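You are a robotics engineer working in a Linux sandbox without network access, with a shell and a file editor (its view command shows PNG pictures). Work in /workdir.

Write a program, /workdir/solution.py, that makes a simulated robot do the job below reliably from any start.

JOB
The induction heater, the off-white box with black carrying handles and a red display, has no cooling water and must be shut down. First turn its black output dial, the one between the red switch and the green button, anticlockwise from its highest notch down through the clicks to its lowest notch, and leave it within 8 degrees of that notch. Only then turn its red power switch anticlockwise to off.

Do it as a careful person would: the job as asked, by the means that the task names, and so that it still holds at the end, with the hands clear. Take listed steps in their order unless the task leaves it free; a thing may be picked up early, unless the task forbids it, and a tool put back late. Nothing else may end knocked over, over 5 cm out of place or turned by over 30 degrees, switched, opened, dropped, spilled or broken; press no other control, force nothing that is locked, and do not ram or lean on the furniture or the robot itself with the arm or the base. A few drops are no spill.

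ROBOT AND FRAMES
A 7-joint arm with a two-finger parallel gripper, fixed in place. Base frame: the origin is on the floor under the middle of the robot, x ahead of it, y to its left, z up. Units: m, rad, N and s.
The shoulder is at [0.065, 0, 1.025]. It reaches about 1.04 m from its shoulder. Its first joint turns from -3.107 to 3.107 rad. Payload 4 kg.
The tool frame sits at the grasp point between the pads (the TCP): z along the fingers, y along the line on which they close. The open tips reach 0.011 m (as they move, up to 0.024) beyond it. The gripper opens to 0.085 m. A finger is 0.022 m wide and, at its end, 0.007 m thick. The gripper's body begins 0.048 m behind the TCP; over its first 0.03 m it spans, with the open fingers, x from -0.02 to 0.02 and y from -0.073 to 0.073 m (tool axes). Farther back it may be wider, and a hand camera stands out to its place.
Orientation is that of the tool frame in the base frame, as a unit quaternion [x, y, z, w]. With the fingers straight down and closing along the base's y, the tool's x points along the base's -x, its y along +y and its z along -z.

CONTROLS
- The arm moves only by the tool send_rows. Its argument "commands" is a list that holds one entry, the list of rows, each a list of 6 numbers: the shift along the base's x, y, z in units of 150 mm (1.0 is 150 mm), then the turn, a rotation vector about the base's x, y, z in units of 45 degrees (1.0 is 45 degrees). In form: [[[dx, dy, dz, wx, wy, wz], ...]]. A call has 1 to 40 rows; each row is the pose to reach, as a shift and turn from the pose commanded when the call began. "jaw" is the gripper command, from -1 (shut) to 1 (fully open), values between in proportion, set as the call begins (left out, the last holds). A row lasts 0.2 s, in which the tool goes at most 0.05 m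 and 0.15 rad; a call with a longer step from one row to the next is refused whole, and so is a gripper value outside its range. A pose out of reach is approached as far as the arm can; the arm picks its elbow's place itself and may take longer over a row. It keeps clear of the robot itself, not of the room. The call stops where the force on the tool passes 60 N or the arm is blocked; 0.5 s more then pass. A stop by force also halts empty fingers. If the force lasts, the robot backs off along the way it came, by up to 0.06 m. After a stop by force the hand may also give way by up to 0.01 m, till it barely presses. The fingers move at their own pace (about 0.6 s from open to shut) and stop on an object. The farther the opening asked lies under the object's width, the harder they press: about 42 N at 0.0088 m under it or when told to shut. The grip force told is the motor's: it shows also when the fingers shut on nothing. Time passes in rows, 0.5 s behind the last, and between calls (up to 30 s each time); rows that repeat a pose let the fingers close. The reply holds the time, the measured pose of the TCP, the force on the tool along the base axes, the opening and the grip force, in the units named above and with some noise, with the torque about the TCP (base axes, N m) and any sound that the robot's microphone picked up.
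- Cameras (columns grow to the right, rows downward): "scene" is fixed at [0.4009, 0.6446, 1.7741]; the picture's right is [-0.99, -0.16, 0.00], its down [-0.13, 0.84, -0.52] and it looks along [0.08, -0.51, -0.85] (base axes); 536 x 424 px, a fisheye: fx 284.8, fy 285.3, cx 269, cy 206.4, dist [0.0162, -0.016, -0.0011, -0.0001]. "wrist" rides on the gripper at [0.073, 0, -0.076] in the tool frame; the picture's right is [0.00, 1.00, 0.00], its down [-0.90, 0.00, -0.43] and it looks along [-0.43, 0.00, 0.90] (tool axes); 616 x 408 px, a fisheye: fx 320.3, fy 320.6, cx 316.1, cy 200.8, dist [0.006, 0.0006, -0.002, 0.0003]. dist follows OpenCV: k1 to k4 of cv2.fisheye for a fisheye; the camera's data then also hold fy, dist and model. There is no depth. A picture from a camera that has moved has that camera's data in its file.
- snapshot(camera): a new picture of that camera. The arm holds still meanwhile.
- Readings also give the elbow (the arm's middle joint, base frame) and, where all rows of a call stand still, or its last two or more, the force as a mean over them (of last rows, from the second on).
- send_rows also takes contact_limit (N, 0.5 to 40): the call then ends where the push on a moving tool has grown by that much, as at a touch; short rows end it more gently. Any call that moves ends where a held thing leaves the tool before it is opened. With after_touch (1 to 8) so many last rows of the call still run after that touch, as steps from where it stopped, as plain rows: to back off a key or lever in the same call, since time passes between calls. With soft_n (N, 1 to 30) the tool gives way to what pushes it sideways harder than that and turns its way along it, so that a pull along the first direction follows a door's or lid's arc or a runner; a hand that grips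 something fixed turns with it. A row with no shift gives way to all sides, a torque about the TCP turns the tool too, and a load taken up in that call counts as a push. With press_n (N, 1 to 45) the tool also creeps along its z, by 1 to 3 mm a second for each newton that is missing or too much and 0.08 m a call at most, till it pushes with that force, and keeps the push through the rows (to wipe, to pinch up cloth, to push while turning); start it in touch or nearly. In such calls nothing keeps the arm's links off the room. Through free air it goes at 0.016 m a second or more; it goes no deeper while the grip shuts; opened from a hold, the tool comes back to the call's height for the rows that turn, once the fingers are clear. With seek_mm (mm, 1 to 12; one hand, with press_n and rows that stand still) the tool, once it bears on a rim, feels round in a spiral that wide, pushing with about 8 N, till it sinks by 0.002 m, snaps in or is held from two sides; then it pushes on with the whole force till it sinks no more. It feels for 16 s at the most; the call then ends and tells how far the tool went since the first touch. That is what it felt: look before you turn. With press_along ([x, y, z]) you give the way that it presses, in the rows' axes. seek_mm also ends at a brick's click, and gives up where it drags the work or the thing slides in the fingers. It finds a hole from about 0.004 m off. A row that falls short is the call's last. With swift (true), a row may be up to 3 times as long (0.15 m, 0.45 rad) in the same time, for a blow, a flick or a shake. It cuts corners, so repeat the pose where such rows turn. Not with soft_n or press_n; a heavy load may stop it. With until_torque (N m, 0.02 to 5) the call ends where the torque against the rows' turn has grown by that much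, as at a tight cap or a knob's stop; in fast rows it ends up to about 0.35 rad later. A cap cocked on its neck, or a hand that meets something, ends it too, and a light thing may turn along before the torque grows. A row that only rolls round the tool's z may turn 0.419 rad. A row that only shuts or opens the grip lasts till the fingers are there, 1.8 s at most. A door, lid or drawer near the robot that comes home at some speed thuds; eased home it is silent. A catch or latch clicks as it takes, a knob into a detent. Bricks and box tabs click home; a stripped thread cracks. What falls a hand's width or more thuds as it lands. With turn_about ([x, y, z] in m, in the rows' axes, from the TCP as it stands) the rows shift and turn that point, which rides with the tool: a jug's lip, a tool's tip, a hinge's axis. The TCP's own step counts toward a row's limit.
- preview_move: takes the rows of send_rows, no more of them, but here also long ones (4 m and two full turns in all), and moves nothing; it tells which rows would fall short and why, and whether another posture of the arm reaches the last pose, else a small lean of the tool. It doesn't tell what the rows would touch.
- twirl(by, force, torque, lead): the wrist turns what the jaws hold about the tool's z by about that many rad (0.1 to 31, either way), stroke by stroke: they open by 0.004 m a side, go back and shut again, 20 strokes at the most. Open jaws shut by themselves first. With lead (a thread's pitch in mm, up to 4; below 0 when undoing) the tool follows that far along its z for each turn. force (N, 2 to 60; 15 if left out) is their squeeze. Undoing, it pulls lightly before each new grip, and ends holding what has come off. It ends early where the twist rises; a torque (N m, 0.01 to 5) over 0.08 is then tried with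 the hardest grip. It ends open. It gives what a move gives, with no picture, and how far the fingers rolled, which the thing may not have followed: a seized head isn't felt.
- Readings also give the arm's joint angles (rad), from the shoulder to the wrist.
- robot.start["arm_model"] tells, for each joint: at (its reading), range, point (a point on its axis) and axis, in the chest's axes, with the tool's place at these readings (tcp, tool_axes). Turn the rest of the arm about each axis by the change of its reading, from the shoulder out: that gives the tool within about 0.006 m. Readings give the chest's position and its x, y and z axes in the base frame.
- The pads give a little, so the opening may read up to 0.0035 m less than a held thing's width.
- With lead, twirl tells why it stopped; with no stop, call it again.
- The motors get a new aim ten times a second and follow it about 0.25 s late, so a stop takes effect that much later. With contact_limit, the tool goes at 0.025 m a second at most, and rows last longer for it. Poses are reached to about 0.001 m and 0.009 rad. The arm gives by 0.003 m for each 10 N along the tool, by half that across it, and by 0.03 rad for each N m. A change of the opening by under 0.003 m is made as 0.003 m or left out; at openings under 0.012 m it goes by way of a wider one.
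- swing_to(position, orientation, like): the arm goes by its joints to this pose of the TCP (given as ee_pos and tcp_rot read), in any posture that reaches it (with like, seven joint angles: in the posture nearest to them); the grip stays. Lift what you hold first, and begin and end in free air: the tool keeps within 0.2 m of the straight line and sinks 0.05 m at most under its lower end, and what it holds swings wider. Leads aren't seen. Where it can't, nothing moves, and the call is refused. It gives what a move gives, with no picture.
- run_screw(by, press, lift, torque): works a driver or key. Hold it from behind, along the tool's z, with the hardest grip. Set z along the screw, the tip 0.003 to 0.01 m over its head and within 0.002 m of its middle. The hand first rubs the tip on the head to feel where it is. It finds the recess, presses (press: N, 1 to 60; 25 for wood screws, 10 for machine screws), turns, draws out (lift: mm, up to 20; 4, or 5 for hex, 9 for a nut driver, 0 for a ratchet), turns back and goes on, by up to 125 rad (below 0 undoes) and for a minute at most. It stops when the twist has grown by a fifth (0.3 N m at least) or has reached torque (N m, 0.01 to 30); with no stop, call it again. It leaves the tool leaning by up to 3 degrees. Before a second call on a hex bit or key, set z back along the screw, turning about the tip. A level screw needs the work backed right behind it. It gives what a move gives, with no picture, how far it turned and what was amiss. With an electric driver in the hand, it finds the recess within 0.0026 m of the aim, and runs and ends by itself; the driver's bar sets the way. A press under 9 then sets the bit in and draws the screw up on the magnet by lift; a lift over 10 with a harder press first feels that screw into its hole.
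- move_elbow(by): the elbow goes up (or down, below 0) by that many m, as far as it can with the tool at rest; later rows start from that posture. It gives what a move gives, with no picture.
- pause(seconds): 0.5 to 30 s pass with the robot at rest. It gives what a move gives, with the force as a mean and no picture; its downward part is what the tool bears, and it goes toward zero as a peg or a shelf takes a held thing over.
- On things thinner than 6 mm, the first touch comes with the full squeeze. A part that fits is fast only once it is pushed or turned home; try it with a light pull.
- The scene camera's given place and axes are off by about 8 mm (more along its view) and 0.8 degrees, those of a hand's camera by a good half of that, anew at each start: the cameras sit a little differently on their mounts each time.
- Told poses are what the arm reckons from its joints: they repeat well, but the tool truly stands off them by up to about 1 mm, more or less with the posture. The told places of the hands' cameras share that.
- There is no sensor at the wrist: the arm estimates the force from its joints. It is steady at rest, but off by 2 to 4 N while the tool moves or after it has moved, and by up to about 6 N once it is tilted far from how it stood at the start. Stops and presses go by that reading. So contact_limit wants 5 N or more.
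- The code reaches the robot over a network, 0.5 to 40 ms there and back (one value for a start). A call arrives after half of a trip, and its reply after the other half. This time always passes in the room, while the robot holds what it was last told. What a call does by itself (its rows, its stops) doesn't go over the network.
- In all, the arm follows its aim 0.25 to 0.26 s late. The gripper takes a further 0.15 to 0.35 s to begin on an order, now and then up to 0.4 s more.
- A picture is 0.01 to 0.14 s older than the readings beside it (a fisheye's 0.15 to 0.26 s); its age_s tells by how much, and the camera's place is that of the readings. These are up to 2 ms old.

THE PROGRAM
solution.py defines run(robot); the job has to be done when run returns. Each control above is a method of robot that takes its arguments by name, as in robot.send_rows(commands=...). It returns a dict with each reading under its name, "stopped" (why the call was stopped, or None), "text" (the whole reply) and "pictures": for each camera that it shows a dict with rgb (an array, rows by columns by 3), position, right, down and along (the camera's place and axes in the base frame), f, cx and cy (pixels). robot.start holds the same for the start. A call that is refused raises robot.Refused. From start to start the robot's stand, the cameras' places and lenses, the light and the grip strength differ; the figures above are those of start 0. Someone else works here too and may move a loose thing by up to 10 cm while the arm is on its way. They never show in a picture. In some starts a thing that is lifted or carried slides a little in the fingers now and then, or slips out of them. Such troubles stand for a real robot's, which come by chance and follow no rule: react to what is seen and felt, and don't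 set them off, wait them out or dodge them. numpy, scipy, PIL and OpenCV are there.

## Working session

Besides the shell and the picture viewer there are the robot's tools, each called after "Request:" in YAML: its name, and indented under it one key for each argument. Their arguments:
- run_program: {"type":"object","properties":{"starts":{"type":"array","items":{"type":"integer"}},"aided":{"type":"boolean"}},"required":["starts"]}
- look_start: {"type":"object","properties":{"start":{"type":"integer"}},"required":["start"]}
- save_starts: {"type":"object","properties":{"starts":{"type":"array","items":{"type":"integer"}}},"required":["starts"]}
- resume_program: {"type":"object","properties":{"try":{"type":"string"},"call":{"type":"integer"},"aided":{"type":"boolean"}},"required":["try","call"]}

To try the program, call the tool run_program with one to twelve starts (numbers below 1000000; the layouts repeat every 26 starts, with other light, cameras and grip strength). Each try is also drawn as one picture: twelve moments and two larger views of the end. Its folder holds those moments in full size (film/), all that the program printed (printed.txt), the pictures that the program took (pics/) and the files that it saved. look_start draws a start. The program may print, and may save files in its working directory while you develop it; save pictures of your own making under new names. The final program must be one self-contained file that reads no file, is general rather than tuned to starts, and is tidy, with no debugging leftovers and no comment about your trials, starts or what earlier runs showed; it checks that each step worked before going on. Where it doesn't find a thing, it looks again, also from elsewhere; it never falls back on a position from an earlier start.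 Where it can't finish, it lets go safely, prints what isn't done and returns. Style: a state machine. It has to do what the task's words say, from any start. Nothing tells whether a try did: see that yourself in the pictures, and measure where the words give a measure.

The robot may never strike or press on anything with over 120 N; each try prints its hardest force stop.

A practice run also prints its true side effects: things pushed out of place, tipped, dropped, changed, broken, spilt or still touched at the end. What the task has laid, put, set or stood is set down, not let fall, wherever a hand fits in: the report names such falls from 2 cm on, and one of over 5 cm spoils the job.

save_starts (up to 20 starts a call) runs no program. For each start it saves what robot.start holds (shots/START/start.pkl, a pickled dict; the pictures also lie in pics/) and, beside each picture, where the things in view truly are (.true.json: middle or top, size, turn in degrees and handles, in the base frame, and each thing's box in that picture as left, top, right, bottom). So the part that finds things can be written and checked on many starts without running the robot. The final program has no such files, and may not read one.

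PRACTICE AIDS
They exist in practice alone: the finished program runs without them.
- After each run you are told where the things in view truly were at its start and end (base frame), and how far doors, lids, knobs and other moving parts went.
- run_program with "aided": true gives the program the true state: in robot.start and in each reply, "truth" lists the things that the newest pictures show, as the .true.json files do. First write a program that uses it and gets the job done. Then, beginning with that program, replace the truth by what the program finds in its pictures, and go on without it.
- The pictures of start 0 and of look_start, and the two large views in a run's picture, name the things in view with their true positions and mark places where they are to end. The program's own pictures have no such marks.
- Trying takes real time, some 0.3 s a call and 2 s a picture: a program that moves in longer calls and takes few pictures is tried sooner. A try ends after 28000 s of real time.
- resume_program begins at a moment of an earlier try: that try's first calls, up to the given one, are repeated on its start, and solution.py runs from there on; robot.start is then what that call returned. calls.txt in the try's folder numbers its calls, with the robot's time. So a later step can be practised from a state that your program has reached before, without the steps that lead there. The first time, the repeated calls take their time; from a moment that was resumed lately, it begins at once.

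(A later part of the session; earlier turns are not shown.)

View /workdir/pics/ov_s0.png

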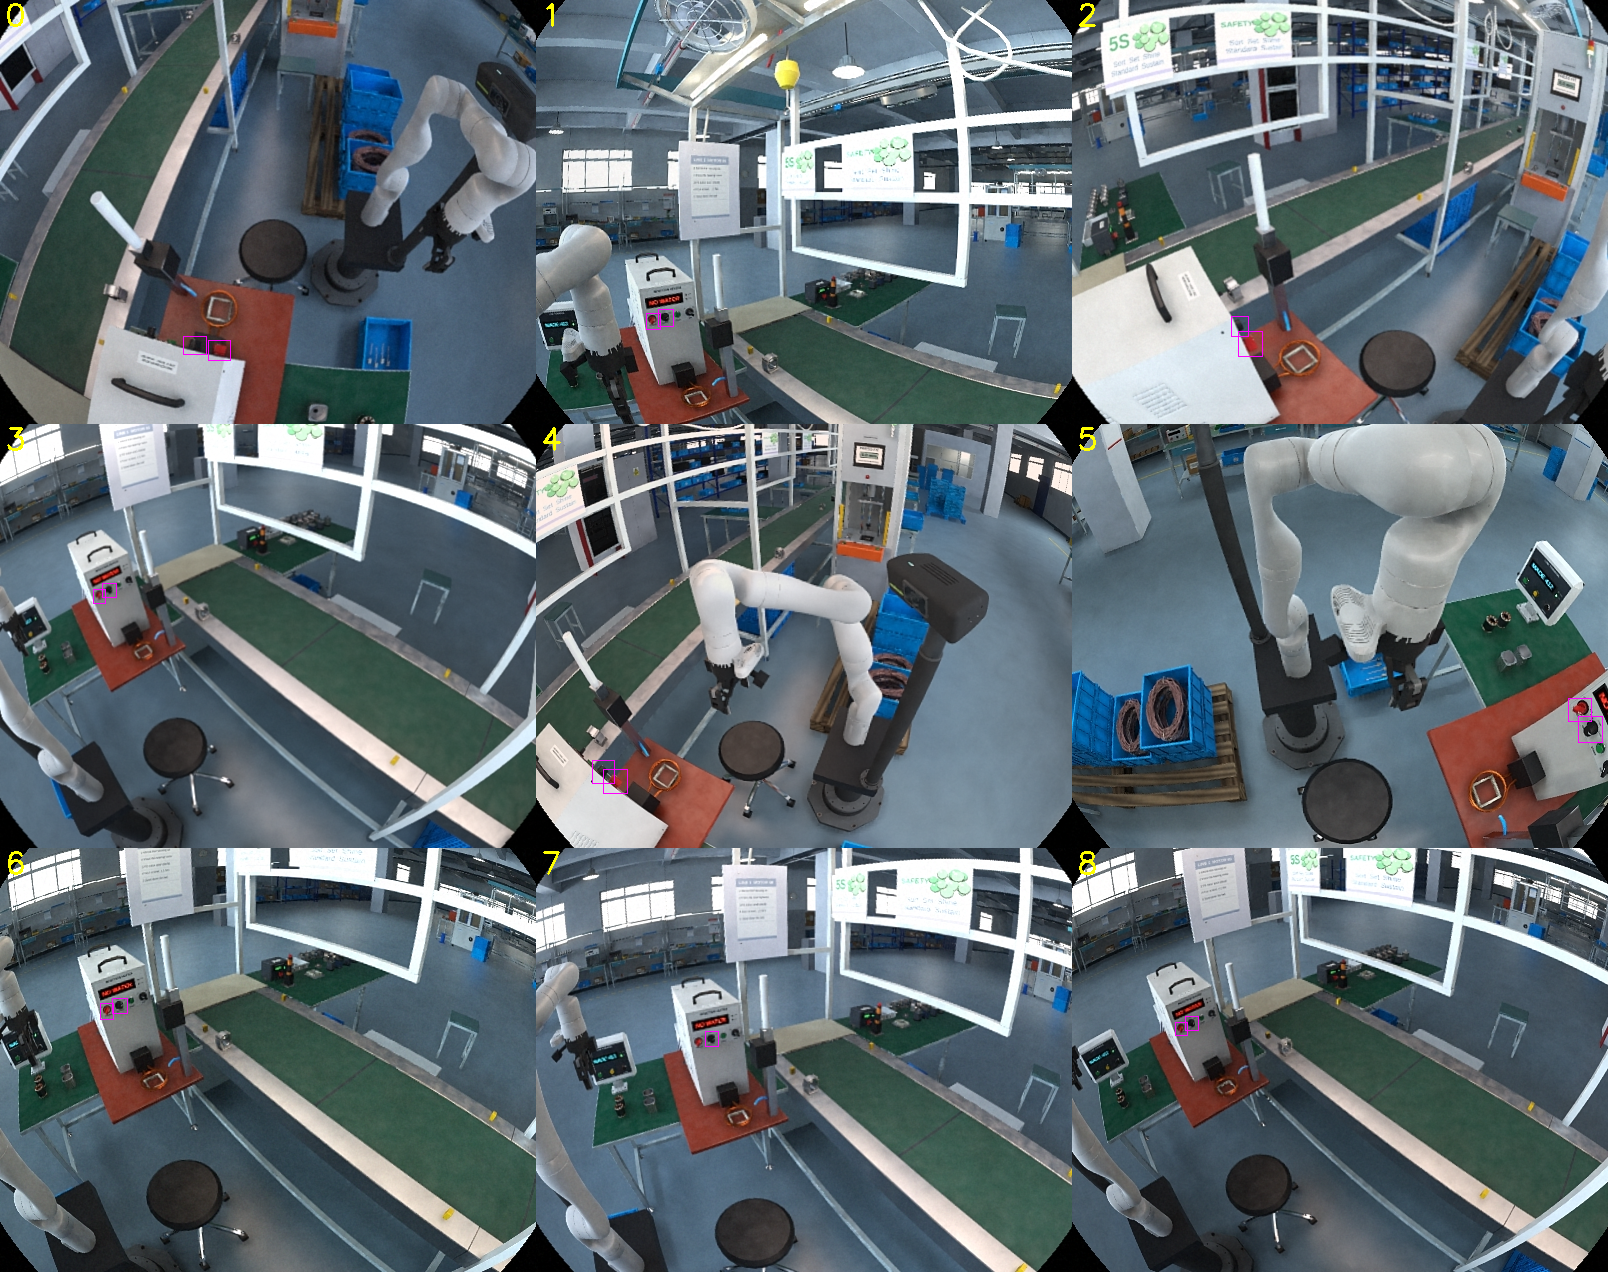

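View /workdir/pics/ov_w0.png

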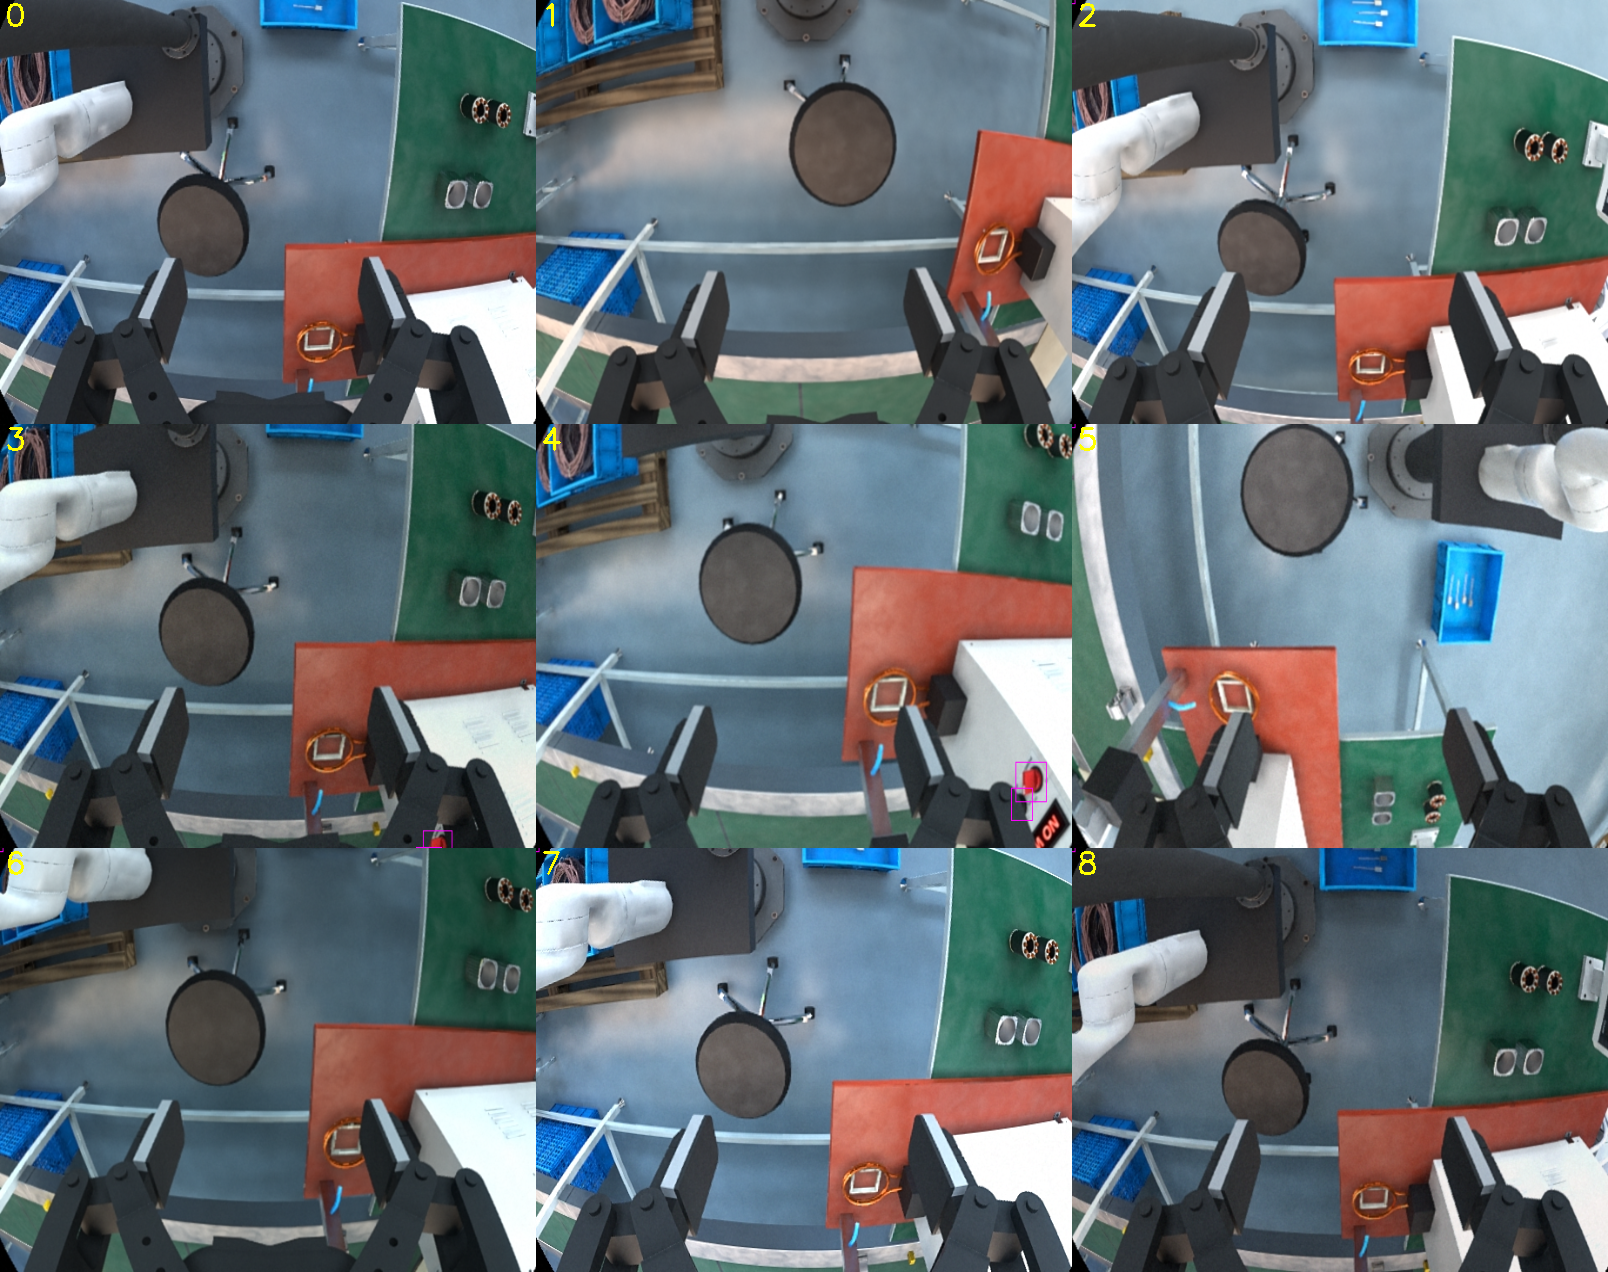

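View /workdir/pics/ov_s2.png

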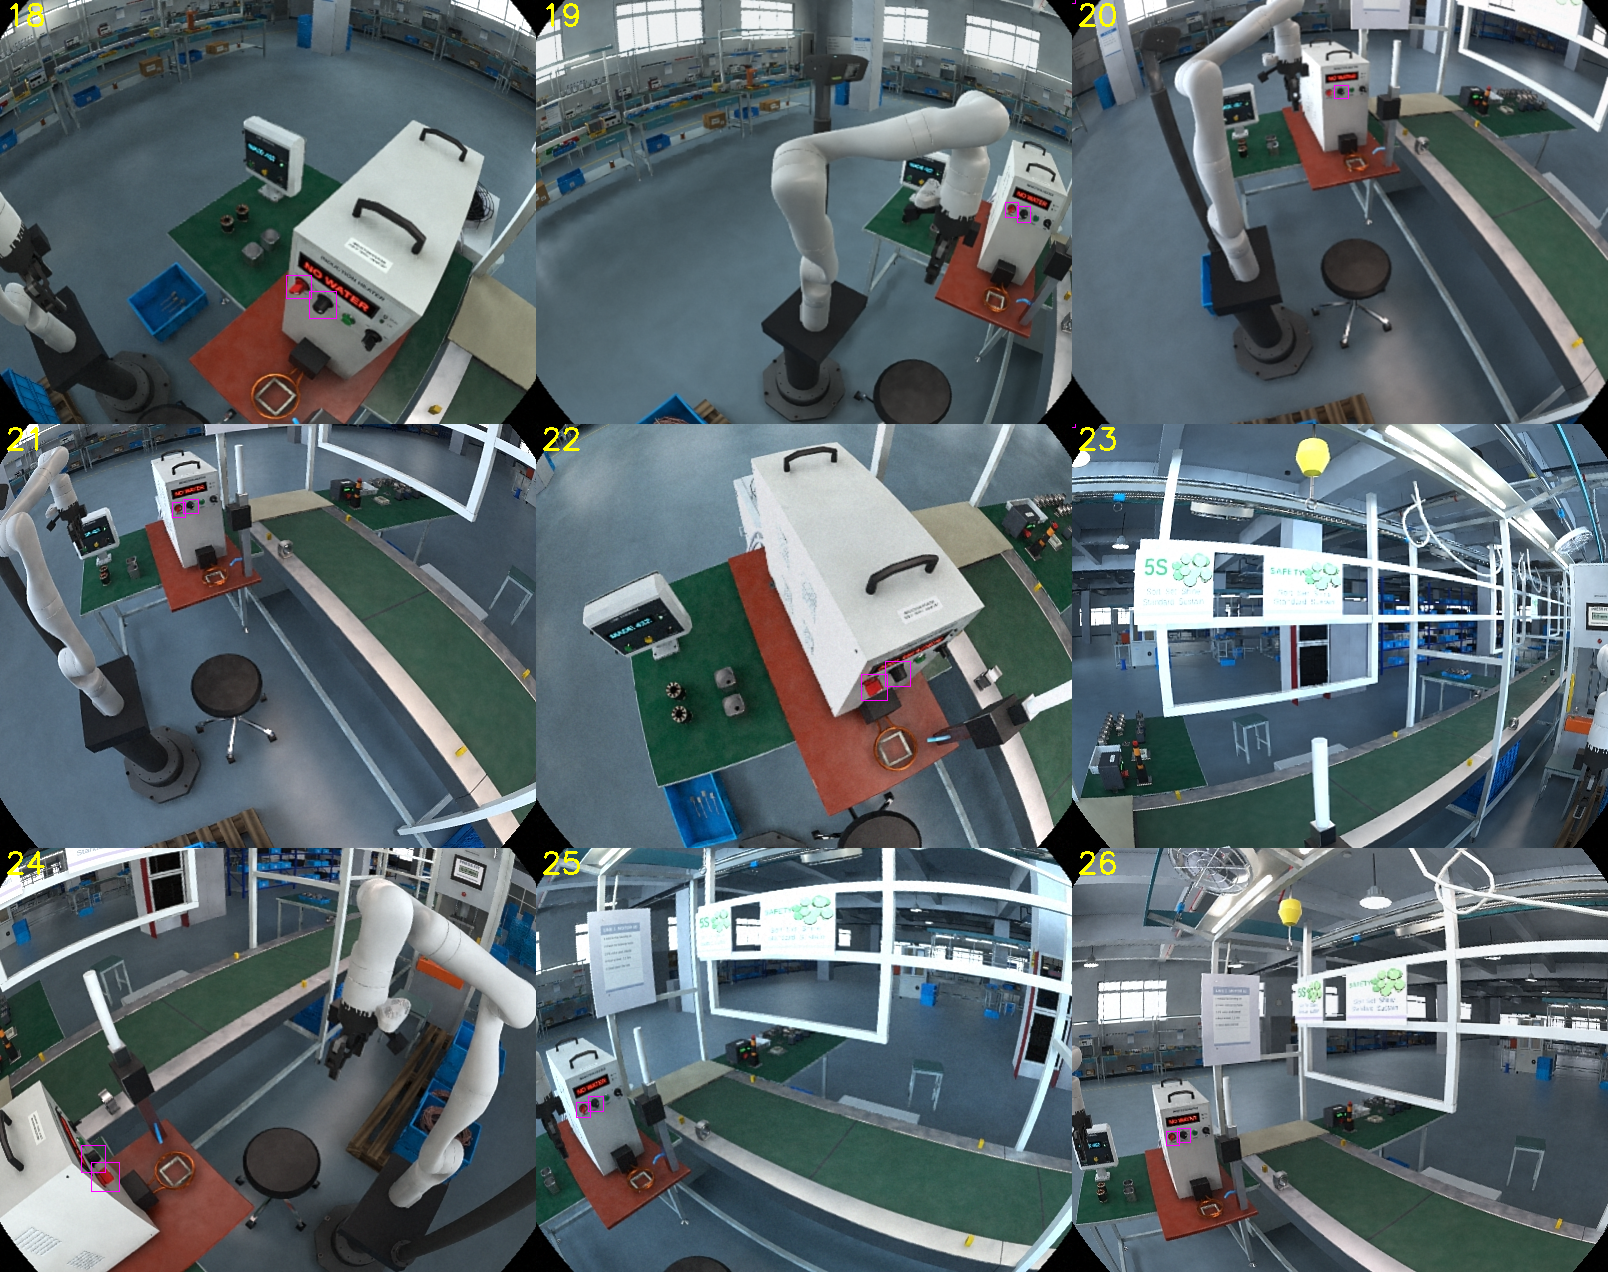

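```bash
cd /workdir; cat > solution.py <<'E'
import numpy as np, pickle
from scipy.spatial.transform import Rotation as Rot
def run(robot):
    st={'r':robot.start}
    T=robot.start['truth']; print(T)
    dial=[t for t in T if 'dial' in t['name']][0]
    P=np.array(dial['pivot']); n=np.array(dial['axis']); up=np.array([0,0,1.]); rt=np.cross(n,up)
    R0=np.column_stack([up,rt,n])
    def move(p,R,jaw=None):
        r=st['r']; p0=np.array(r['ee_pos']); Ra=Rot.from_quat(r['tcp_rot']).as_matrix()
        d=p-p0; w=Rot.from_matrix(R@Ra.T).as_rotvec()
        k=int(max(np.linalg.norm(d)/0.035,np.linalg.norm(w)/0.12))+1
        rows=[list(np.r_[d*(i/k)/0.15,w*(i/k)/(np.pi/4)]) for i in range(1,k+1)]
        print(robot.preview_move(commands=[rows])['text'])
        kw={} if jaw is None else {'jaw':jaw}
        st['r']=robot.send_rows(commands=[rows],**kw); print(st['r']['text'], list(st['r'].get('pictures',{}).keys()))
    shots=[]
    def snap():
        r=robot.snapshot(camera='wrist'); shots.append(r)
    p=P-0.33*n-0.15*rt+0.05*up
    move(p,R0); snap()
    move(P-0.2*n-0.03*rt,R0); snap()
    move(P-0.1*n,R0); snap()
    move(P-0.06*n,R0); snap()
    move(P-0.06*n-0.056*rt,R0); snap()
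    move(P-0.06*n-0.03*rt-0.05*up,R0); snap()
    Rt=Rot.from_rotvec(rt*0.44).as_matrix()@R0
    move(P-0.05*n-0.03*rt-0.035*up,Rt); snap()
    Rt=Rot.from_rotvec(up*-0.7).as_matrix()@R0
    move(P-0.05*n-0.10*rt-0.02*up,Rt); snap()
    move(P-0.2*n-0.03*rt,R0); 
    pickle.dump(shots,open('shots.pkl','wb'))
E
```

```text
(no output)
```

Request:
run_program:
  starts: [0]
  aided: true

```text
start 0: the program ran to its end; ended at 17 s after 26 calls; force stops 0; side effects: none; picture: runs/004_start0/film.png
truly, at the start (base frame, m): induction heater output dial middle [0.572, 0.637, 1.123], turned to 120.0 degrees (shut 0.0, open 120.0); induction heater power switch middle [0.516, 0.637, 1.123], turned to 90.0 degrees (shut 0.0, open 90.0)
truly, at the end (base frame, m): induction heater output dial middle [0.572, 0.637, 1.123], turned to 120.0 degrees (shut 0.0, open 120.0); induction heater power switch middle [0.516, 0.637, 1.123], turned to 90.0 degrees (shut 0.0, open 90.0); induction heater start button middle [0.628, 0.644, 1.123], slid to -0.0 (shut 0.0, open 0.004); induction heater air switch middle [0.684, 0.637, 1.123], turned to 0.0 degrees (shut 0.0, open 90.0)
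truly, parts that move: induction heater output dial turns from 0 (shut) to 120 (open) degrees: 120 at the start, 120 to 120 on the way, 120 at the end; induction heater power switch turns from 0 (shut) to 90 (open) degrees: 90 at the start, 90 to 90 on the way, 90 at the end; induction heater air switch turns from 0 (shut) to 90 (open) degrees: 0 at the start, 0 to 0 on the way, 0 at the end; induction heater start button slides from 0 (shut) to 4 (open) mm: -0 at the start, -0 to -0 on the way, -0 at the end
726, 0.892, 0.44, 1.306, -2.086, 1.374, 2.121]
elbow: [0.3099, 0.214, 1.287]
joints allow a turn about the tool's z of: [5.236, -1.571]
chest position: [0.0, -0.0003, 1.0249]
chest axes: [[1.0, 0.0, 0.0], [0.0, 1.0, 0.0], [0.0, 0.0, 1.0]] []
every row is in reach
clock: 9.5
ee_pos: [0.5162, 0.5884, 1.1233]
tcp_rot: [0.502, 0.498, 0.502, -0.498]
force: [0.6, 0.4, -2.1]
ft_torque: [0.06, -0.03, 0.26]
width: 0.0852
grasp_force: 0.1
joint angles: [0.81, 0.798, 0.445, 1.518, -2.122, 1.377, 2.241]
elbow: [0.274, 0.2151, 1.3169]
joints allow a turn about the tool's z of: [5.411, -0.873]
chest position: [0.0, -0.0003, 1.0249]
chest axes: [[1.0, 0.0, 0.0], [0.0, 1.0, 0.0], [0.0, 0.0, 1.0]] []
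every row is in reach
clock: 10.5
ee_pos: [0.5418, 0.589, 1.0733]
tcp_rot: [-0.498, -0.501, -0.499, 0.501]
force: [-1.0, 2.9, -0.4]
ft_torque: [-0.04, -0.08, 0.13]
width: 0.0852
grasp_force: 0.0
joint angles: [0.754, 0.925, 0.419, 1.438, -2.136, 1.426, 2.281]
elbow: [0.3102, 0.2271, 1.2759]
joints allow a turn about the tool's z of: [5.411, -1.396]
chest position: [0.0, -0.0003, 1.0249]
chest axes: [[1.0, 0.0, 0.0], [0.0, 1.0, 0.0], [0.0, 0.0, 1.0]] []
every row is in reach
clock: 11.9
ee_pos: [0.5426, 0.5988, 1.0875]
tcp_rot: [0.381, 0.38, 0.596, -0.596]
force: [-1.8, 1.7, -2.1]
ft_torque: [0.2, 0.1, 0.18]
width: 0.0852
grasp_force: 0.0
joint angles: [0.702, 1.14, 0.227, 1.342, -2.438, 1.691, 2.489]
elbow: [0.356, 0.243, 1.199]
joints allow a turn about the tool's z of: [5.76, -1.047]
chest position: [0.0, -0.0003, 1.0249]
chest axes: [[1.0, 0.0, 0.0], [0.0, 1.0, 0.0], [0.0, 0.0, 1.0]] []
every row is in reach
clock: 15.6
ee_pos: [0.472, 0.5985, 1.1036]
tcp_rot: [0.638, 0.297, 0.644, -0.299]
force: [1.0, 1.8, -1.3]
ft_torque: [0.02, -0.23, 0.25]
width: 0.0852
grasp_force: 0.1
joint angles: [1.81, 1.075, 1.347, 1.962, -3.033, 0.948, 2.04]
elbow: [-0.0179, 0.3649, 1.219]
joints allow a turn about the tool's z of: [5.236, -2.967]
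chest position: [0.0, -0.0003, 1.0249]
chest axes: [[1.0, 0.0, 0.0], [0.0, 1.0, 0.0], [0.0, 0.0, 1.0]] []
every row is in reach
clock: 17.4
ee_pos: [0.5411, 0.4504, 1.1221]
tcp_rot: [0.501, 0.503, 0.497, -0.499]
force: [-0.5, 2.5, -2.3]
ft_torque: [0.22, -0.03, 0.19]
width: 0.0852
grasp_force: 0.1
joint angles: [0.822, 0.887, 0.937, 1.646, -2.175, 1.892, 2.135]
elbow: [0.29, 0.2361, 1.2868]
joints allow a turn about the tool's z of: [5.411, -1.047]
chest position: [0.0, -0.0003, 1.0249]
chest axes: [[1.0, 0.0, 0.0], [0.0, 1.0, 0.0], [0.0, 0.0, 1.0]] []
```

```bash
cd /workdir; ls -R runs/004_start0 | head -60; head -c 2500 runs/004_start0/printed.txt; cat runs/004_start0/calls.txt | cut -c1-150
```

```text
runs/004_start0:
calls.txt
film
film.png
pics
printed.txt
shots.pkl
solution.py

runs/004_start0/film:
00_0s.png
01_0s.png
02_6s.png
03_6s.png
04_6s.png
05_12s.png
06_12s.png
07_17s.png
08_17s.png
09_17s.png
10_17s.png
11_17s.png

runs/004_start0/pics:
000_scene.json
000_scene.png
000_wrist.json
000_wrist.png
003_wrist.json
003_wrist.png
007_wrist.json
007_wrist.png
010_wrist.json
010_wrist.png
013_wrist.json
013_wrist.png
016_wrist.json
016_wrist.png
019_wrist.json
019_wrist.png
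023_wrist.json
023_wrist.png
026_wrist.json
026_wrist.png
[{'name': 'induction heater output dial', 'centre': [0.572, 0.637, 1.123], 'handles': [[0.572, 0.633, 1.123]], 'moves': 'turns', 'axis': [0.0, 1.0, 0.0], 'pivot': [0.572, 0.649, 1.123], 'now': 120.0, 'shut_open': [0.0, 120.0]}, {'name': 'induction heater power switch', 'centre': [0.516, 0.637, 1.123], 'handles': [[0.516, 0.633, 1.123]], 'moves': 'turns', 'axis': [0.0, 1.0, 0.0], 'pivot': [0.516, 0.649, 1.123], 'now': 90.0, 'shut_open': [0.0, 90.0]}]
every row is in reach
clock: 4.3
ee_pos: [0.4218, 0.3189, 1.1733]
tcp_rot: [0.5, 0.5, 0.501, -0.499]
force: [-2.1, 2.5, -0.4]
ft_torque: [-0.17, -0.04, -0.03]
width: 0.0852
grasp_force: 0.1
joint angles: [0.492, 0.429, 0.623, 2.072, -1.667, 1.81, 2.429]
elbow: [0.2212, 0.0791, 1.4061]
joints allow a turn about the tool's z of: [5.411, -0.524]
chest position: [0.0, -0.0003, 1.0249]
chest axes: [[1.0, 0.0, 0.0], [0.0, 1.0, 0.0], [0.0, 0.0, 1.0]] []
every row is in reach
clock: 6.1
ee_pos: [0.5422, 0.4497, 1.1222]
tcp_rot: [-0.498, -0.502, -0.498, 0.502]
force: [-1.4, 1.2, -1.6]
ft_torque: [0.15, -0.08, 0.14]
width: 0.0852
grasp_force: 0.1
joint angles: [0.583, 0.761, 0.494, 1.63, -1.955, 1.646, 2.278]
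elbow: [0.307, 0.156, 1.3281]
joints allow a turn about the tool's z of: [5.411, -1.047]
chest position: [0.0, -0.0003, 1.0249]
chest axes: [[1.0, 0.0, 0.0], [0.0, 1.0, 0.0], [0.0, 0.0, 1.0]] []
every row is in reach
clock: 7.5
ee_pos: [0.5719, 0.549, 1.123]
tcp_rot: [-0.5, -0.5, -0.499, 0.501]
force: [-1.3, 1.8, -2.9]
ft_torque: [0.31, -0.03, 0.15]
width: 0.0852
grasp_force: 0.1
joint angles: [0.684, 0.862, 0.463, 1.382, -2.059, 1.459, 2.15]
elbow: [0.3129, 0.198, 1.2961]
joints allow a turn about the tool's z of: [5.236, -1.571]
chest position: [0.0, -0.0003, 1.0249]
chest axes: [[1.0, 0.0001, 0.0], [-0.0001, 1.0, 0.0], [0.0, 0.0, 1.0]] []
every row is in reach
clock: 8.5
ee_pos: [0.5719, 0.5891, 1.1234]
tcp_rot: [0.501, 0.499, 0.501, -0.499]
force: [-1.9, 1.3, -0.4]
ft_torque: [-0.18, -0.09, -0.05]
width: 0.0852
grasp_force: 0.1
joint angles: [0.726, 0.892, 0.44, 1.306, -2.086, 1.374, 2.121]
elbow: [0.3099, 0.214, 1.287]
joints allow a turn about the tool's z of: [5.236, -1.571]
chest position: [0.0, -0.0003, 1.0249]
chest axes: [[1.0, 0.0, 0.0], [0.0, 1.0, 0.0], [0.0, 0.0, 1.0]] []
every row is in reach
clock: 9.5
ee_pos: [0.5162, 0.5884, 1.1233]
tcp_rot: [0.502, 0.498, 0.502, -0.498]
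force: [0.6, 0.4, -2.1]
ft_torque: [0.06, -0.03, 0.26]
width: 0.0852
grasp_force: 0.1
joint angles: [0.81, 0.798, 0.445, 1.518, -1 0.0 s preview_move
2 4.3 s send_rows
3 4.4 s snapshot
4 4.4 s preview_move
5 6.1 s send_rows
6 6.2 s snapshot
7 6.2 s preview_move
8 7.5 s send_rows
9 7.5 s snapshot
10 7.5 s preview_move
11 8.5 s send_rows
12 8.5 s snapshot
13 8.6 s preview_move
14 9.5 s send_rows
15 9.5 s snapshot
16 9.6 s preview_move
17 10.5 s send_rows
18 10.6 s snapshot
19 10.6 s preview_move
20 11.9 s send_rows
21 11.9 s snapshot
22 12.0 s preview_move
23 15.6 s send_rows
24 15.6 s snapshot
25 15.6 s preview_move
26 17.4 s send_rows
```

View /workdir/runs/004_start0/film.png

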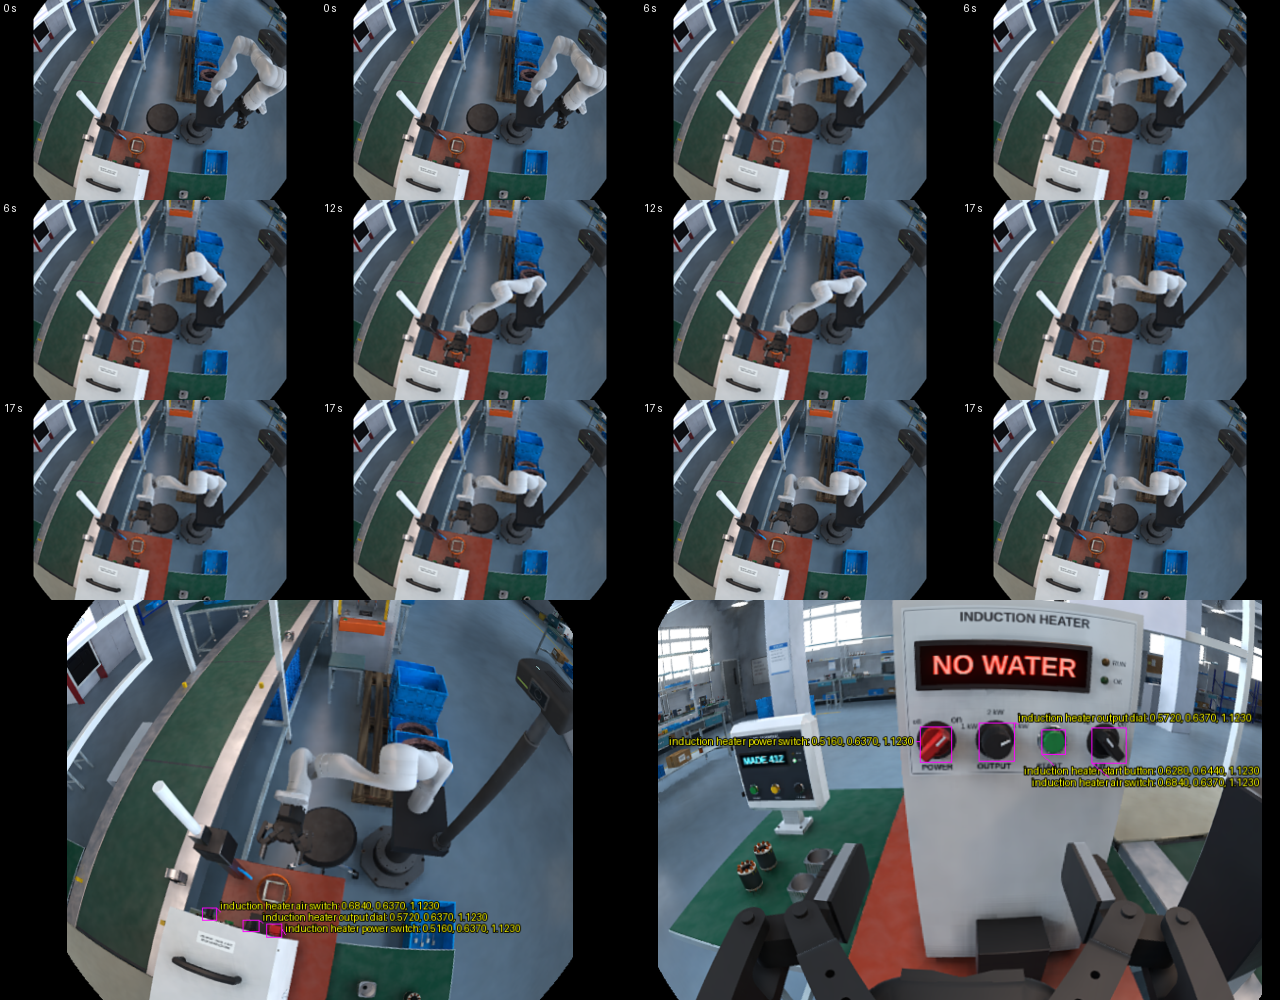

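```bash
cd /workdir; cat > mont.py <<'E'
import sys,cv2,numpy as np
out=sys.argv[1]; cols=int(sys.argv[2]); ims=[cv2.imread(f) for f in sys.argv[3:]]
ims=[cv2.resize(i,(616,408)) for i in ims]
while len(ims)%cols: ims.append(np.zeros_like(ims[0]))
cv2.imwrite(out,np.vstack([np.hstack(ims[i:i+cols]) for i in range(0,len(ims),cols)]))
E
ls runs/004_start0/pics; python3 mont.py pics/m.png 3 runs/004_start0/pics/0{03,07,10,13,16,19,23,26}_wrist.png
```

```text
000_scene.json
000_scene.png
000_wrist.json
000_wrist.png
003_wrist.json
003_wrist.png
007_wrist.json
007_wrist.png
010_wrist.json
010_wrist.png
013_wrist.json
013_wrist.png
016_wrist.json
016_wrist.png
019_wrist.json
019_wrist.png
023_wrist.json
023_wrist.png
026_wrist.json
026_wrist.png
```

View /workdir/pics/m.png

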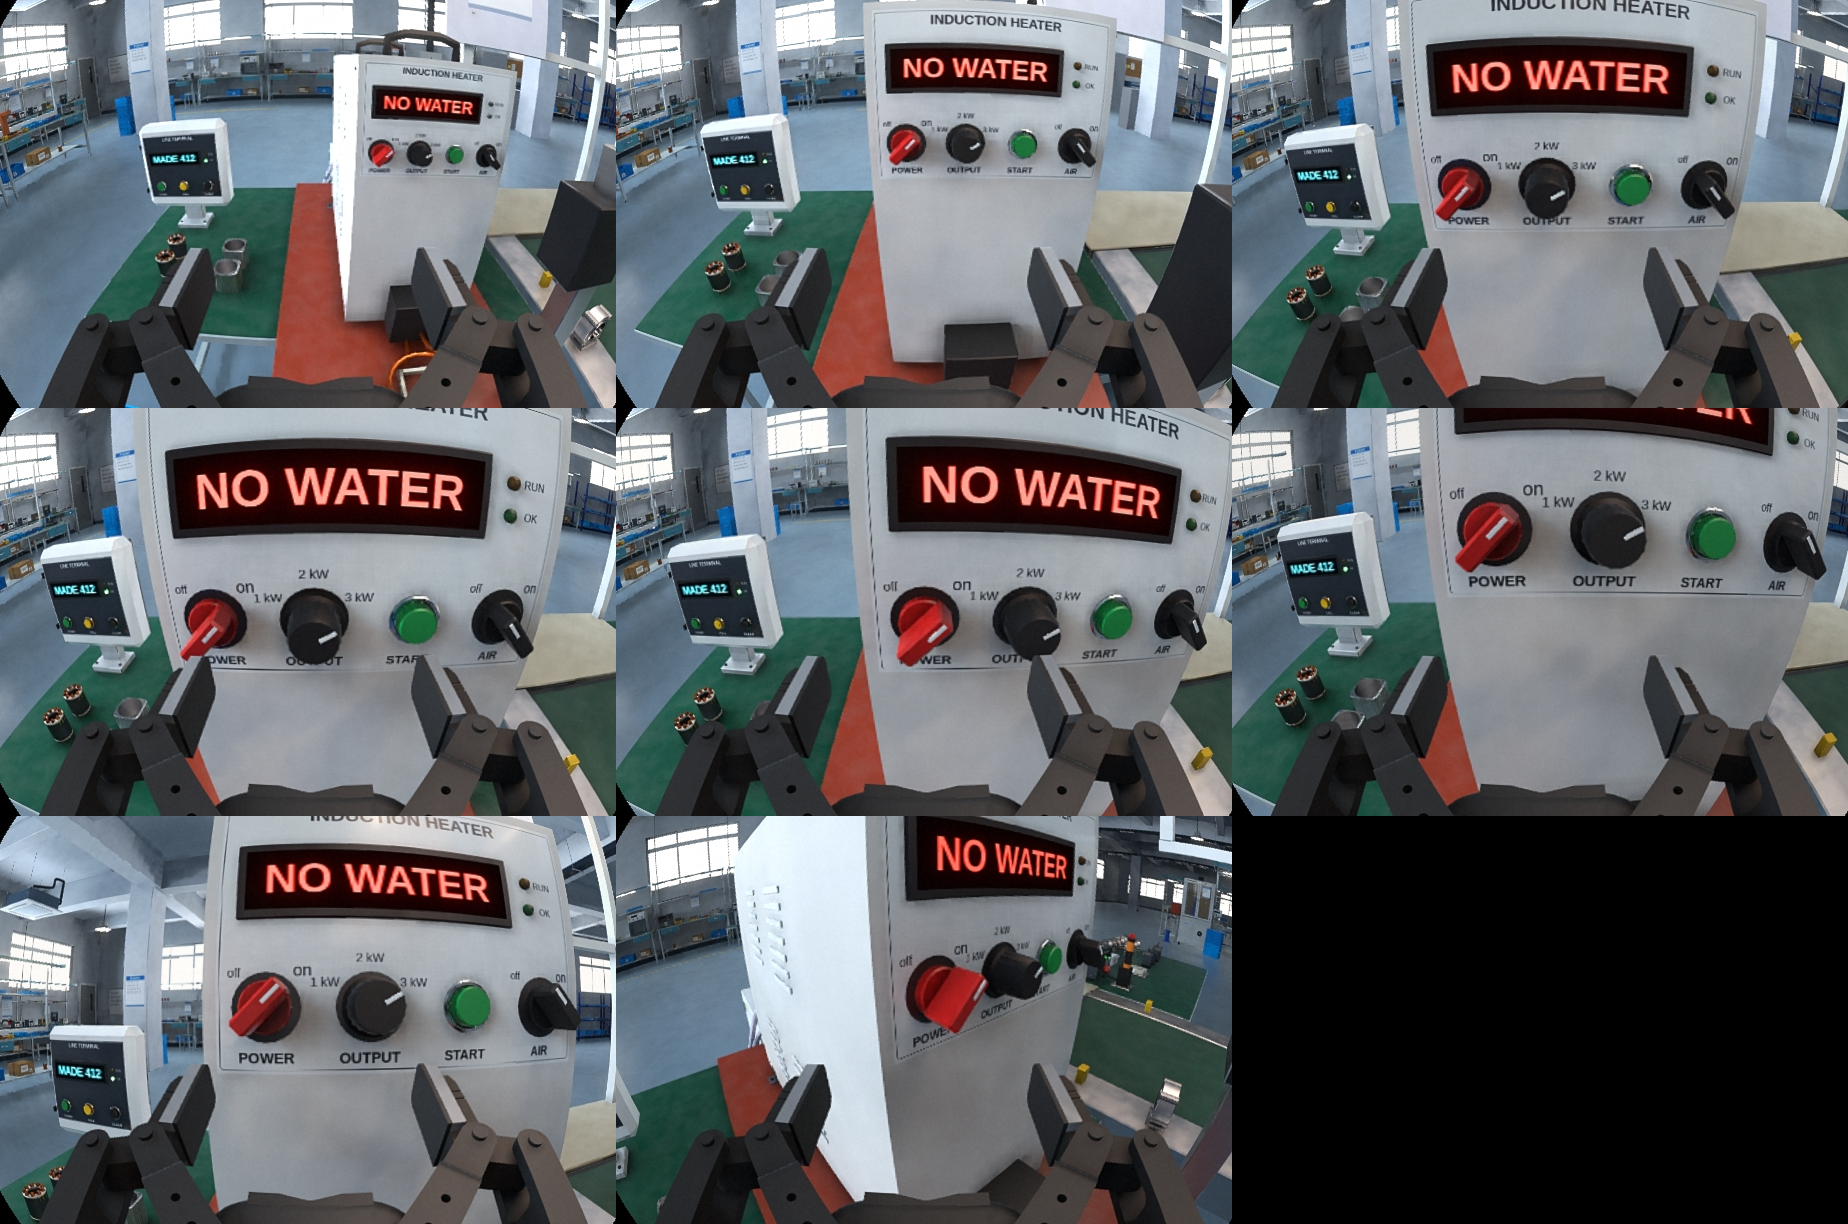

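```bash
cd /workdir; cat > geo.py <<'E'
import numpy as np, cv2, json, pickle
def load(path):
    c=json.load(open(path+'.json')); c={k:(np.array(v) if isinstance(v,list) else v) for k,v in c.items()}
    c['rgb']=cv2.imread(path+'.png')[:,:,::-1].copy(); return c
def project(c,P):
    d=np.asarray(P)-c['position']; x=d@c['right'];y=d@c['down'];z=d@c['along']
    r=np.hypot(x,y)+1e-12; t=np.arctan2(r,z); k=c['dist']; td=t*(1+k[0]*t**2+k[1]*t**4+k[2]*t**6+k[3]*t**8)
    return np.stack([c['cx']+c['f']*td*x/r,c['cy']+c['fy']*td*y/r],-1)
def rect(c,O,rt,up,x0,x1,y0,y1,s):
    X,Y=np.meshgrid(np.arange(x0,x1,s),np.arange(y1,y0,-s))
    uv=project(c,O+X[...,None]*rt+Y[...,None]*up).astype(np.float32)
    return cv2.remap(c['rgb'],uv[...,0],uv[...,1],cv2.INTER_CUBIC)
E
python3 - <<'E'
from geo import *
O=np.array([.572,.649,1.123]);rt=np.array([1.,0,0]);up=np.array([0,0,1.]);n=np.array([0,1.,0])
out=[]
for f,dep in (('023',0),('019',0),('023',0.024),('019',0.024)):
    c=load(f'runs/004_start0/pics/{f}_wrist')
    im=rect(c,O-dep*n,rt,up,-.09,.14,-.04,.1,.00025)
    for x in range(-90,140,10):
        cv2.line(im,((x+90)*4,0),((x+90)*4,8),(255,255,0),1); cv2.putText(im,str(x),((x+90)*4-8,18),0,.35,(0,0,255))
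    for y in range(-40,100,10):
        cv2.line(im,(0,(100-y)*4),(8,(100-y)*4),(255,255,0),1); cv2.putText(im,str(y),(10,(100-y)*4+3),0,.35,(0,0,255))
    for x in(-56,0,56,112): cv2.drawMarker(im,((x+90)*4,400),(0,255,255),cv2.MARKER_CROSS,140,1)
    out.append(im)
cv2.imwrite('pics/m.png',np.vstack([np.hstack(out[:2]),np.hstack(out[2:])])[:,:,::-1])
E
```

```text
(no output)
```

View /workdir/pics/m.png

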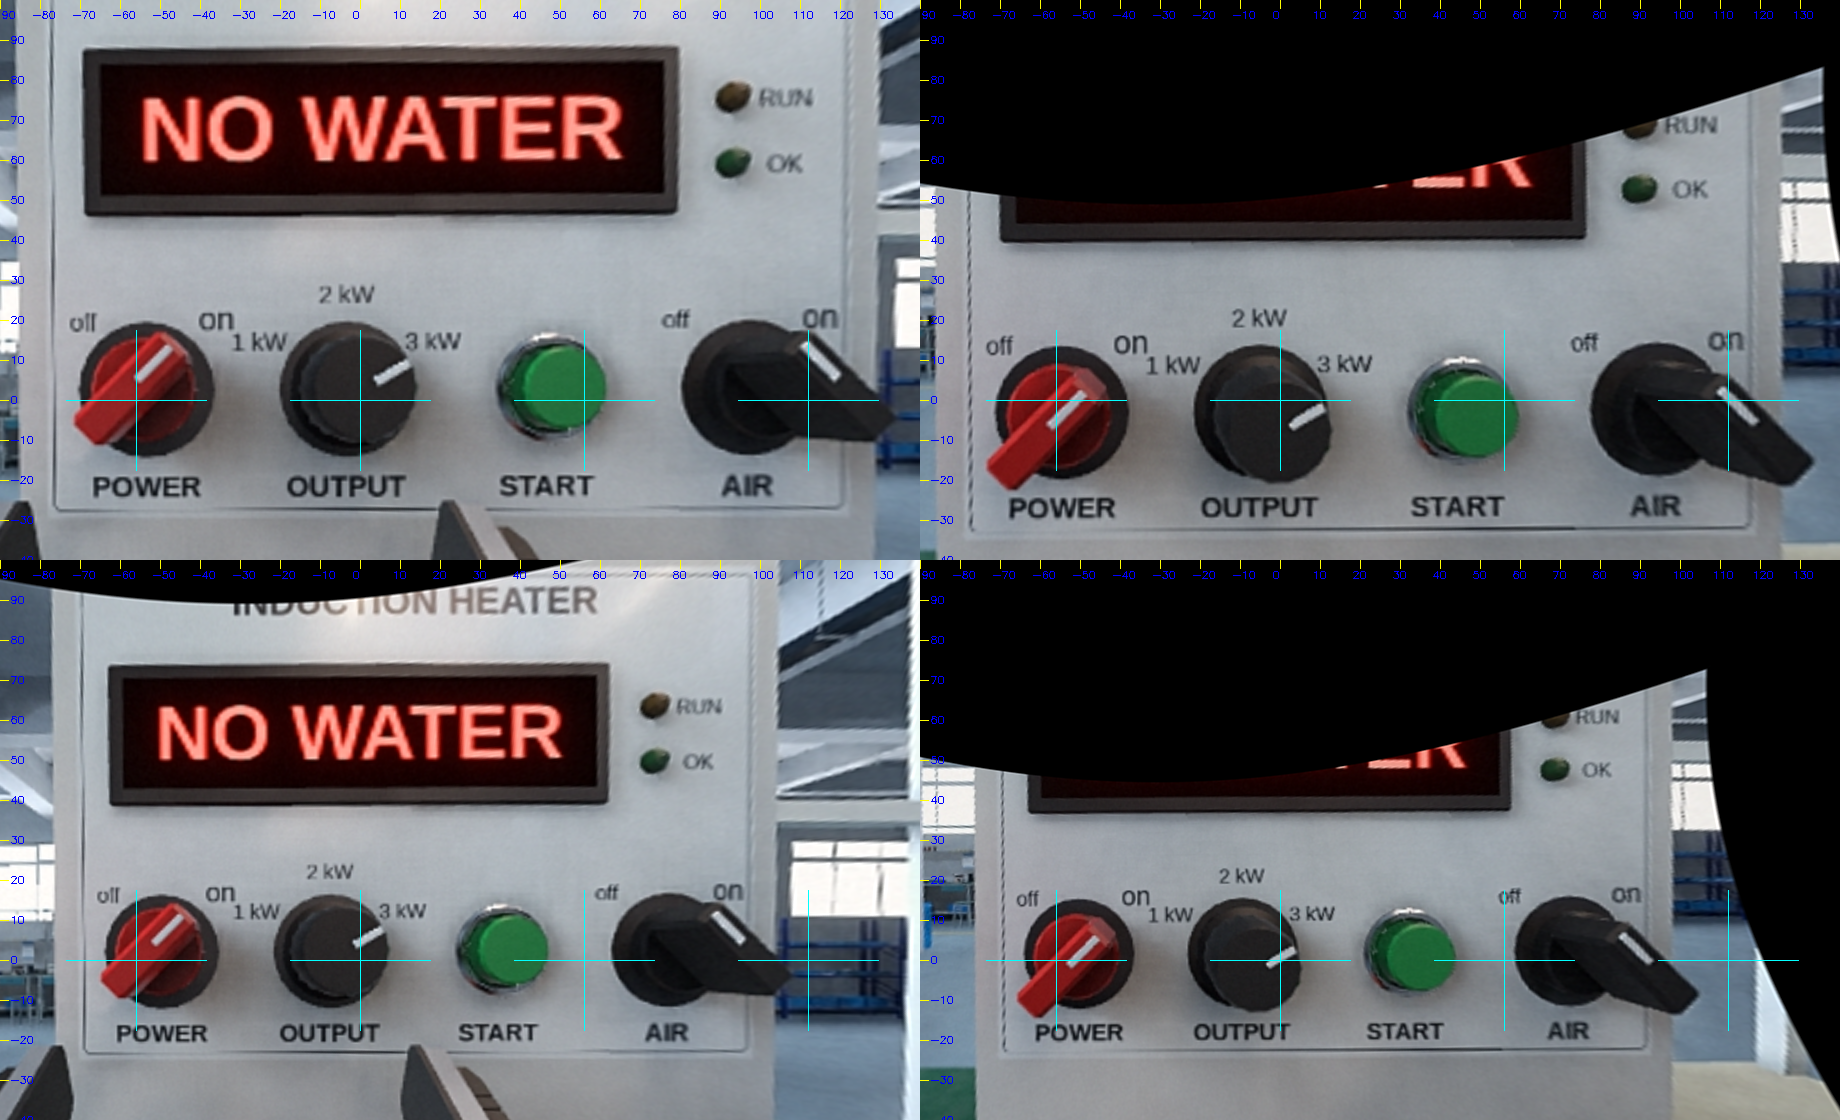

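```bash
cd /workdir; cat >> geo.py <<'E'
def ray(c,uv):
    uv=np.asarray(uv,float); x=(uv[...,0]-c['cx'])/c['f'];y=(uv[...,1]-c['cy'])/c['fy']; td=np.hypot(x,y)+1e-12;t=td.copy();k=c['dist']
    for _ in range(8): t=td/(1+k[0]*t**2+k[1]*t**4+k[2]*t**6+k[3]*t**8)
    s=np.sin(t)/td
    return (x*s)[...,None]*c['right']+(y*s)[...,None]*c['down']+np.cos(t)[...,None]*c['along']
def tri(obs):
    A=np.zeros((3,3));b=np.zeros(3)
    for c,uv in obs:
        d=ray(c,uv);M=np.eye(3)-np.outer(d,d);A+=M;b+=M@c['position']
    P=np.linalg.solve(A,b); return P.round(4),[np.linalg.norm(project(c,P)-uv).round(1) for c,uv in obs]
E
python3 - <<'E'
from geo import *
S=lambda s:load(f'shots/{s}/pics/000_scene')
print('tube top',tri([(S(0),(97,198)),(S(6),(166,89)),(S(3),(142,108))]))
print('box',tri([(S(0),(158,260)),(S(6),(173,164)),(S(3),(152,173))]))
W=lambda f:load(f'runs/004_start0/pics/{f}_wrist')
print('dial mark',tri([(W('010'),(1558-1232,195)),(W('013'),(327,637-408)),(W('016'),(1052-616,635-408)),(W('019'),(1633-1232,534-408)),(W('023'),(394,998-816)),(W('026'),(1041-616,972-816))]))
print('sw mark',tri([(W('010'),(1461-1232,191)),(W('013'),(210,632-408)),(W('016'),(937-616,632-408)),(W('019'),(1497-1232,529-408)),(W('023'),(268,993-816)),(W('026'),(978-616,996-816))]))
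print('ok led',tri([(W('010'),(1710-1232,98)),(W('013'),(510,516-408)),(W('016'),(1191-616,524-408)),(W('019'),(1793-1232,438-408)),(W('023'),(528,909-816))]))
print('2kw',tri([(W('010'),(1546-1232,146)),(W('013'),(314,574-408)),(W('016'),(1030-616,573-408)),(W('019'),(1610-1232,476-408)),(W('023'),(370,957-816)),(W('026'),(1003-616,931-816))]))
for s in range(0,40,4):
    d=pickle.load(open(f'shots/{s}/start.pkl','rb'));w=d['pictures']['wrist']
    from scipy.spatial.transform import Rotation as R
    M=R.from_quat(d['tcp_rot']).as_matrix(); print(s,(M.T@(w['position']-d['ee_pos'])).round(4),(M.T@w['along']).round(3),(M.T@w['right']).round(3),w['f'],w['cx'],w['cy'])
E
```

```text
tube top (array([0.7515, 0.447 , 1.3983]), [np.float64(2.6), np.float64(2.2), np.float64(1.1)])
box (array([0.7287, 0.4465, 1.1022]), [np.float64(0.6), np.float64(3.1), np.float64(2.3)])
dial mark (array([0.5748, 0.6297, 1.1264]), [np.float64(4.5), np.float64(6.1), np.float64(10.6), np.float64(10.9), np.float64(6.1), np.float64(4.1)])
sw mark (array([0.5224, 0.6303, 1.1277]), [np.float64(2.4), np.float64(7.6), np.float64(11.4), np.float64(10.4), np.float64(8.1), np.float64(8.0)])
ok led (array([0.6693, 0.6563, 1.1806]), [np.float64(3.8), np.float64(1.5), np.float64(5.8), np.float64(6.0), np.float64(7.5)])
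2kw (array([0.5688, 0.6536, 1.147 ]), [np.float64(3.5), np.float64(5.8), np.float64(11.0), np.float64(8.5), np.float64(6.7), np.float64(3.3)])
0 [ 0.0738 -0.0001 -0.0761] [-0.43  -0.     0.903] [-0.001  1.     0.   ] 320.3 316.1 200.8
4 [ 0.0775  0.0001 -0.0838] [-0.431 -0.001  0.902] [-0.002  1.     0.   ] 320.3 316.1 200.8
8 [ 0.0776 -0.0001 -0.0833] [-0.43  -0.001  0.903] [-0.003  1.    -0.001] 320.3 316.1 200.8
12 [ 0.0772  0.0002 -0.0839] [-0.43  -0.002  0.903] [0.    1.    0.002] 320.3 316.1 200.8
16 [ 0.0776  0.0001 -0.0836] [-0.43  -0.     0.902] [0.001 1.    0.001] 320.3 316.1 200.8
20 [ 0.0776 -0.0001 -0.0835] [-0.432 -0.     0.902] [-0.001  1.    -0.   ] 320.3 316.1 200.8
24 [ 0.0771 -0.0002 -0.0833] [-0.431 -0.001  0.903] [-0.002  1.    -0.   ] 320.3 316.1 200.8
28 [ 0.0775 -0.0002 -0.0835] [-0.43   0.001  0.903] [ 0.001  1.    -0.   ] 320.3 316.1 200.8
32 [ 0.0772 -0.0002 -0.0838] [-0.429 -0.001  0.903] [-0.     1.     0.001] 320.3 316.1 200.8
36 [ 0.0776 -0.0001 -0.0838] [-0.431 -0.001  0.902] [-0.     1.     0.001] 320.3 316.1 200.8
```

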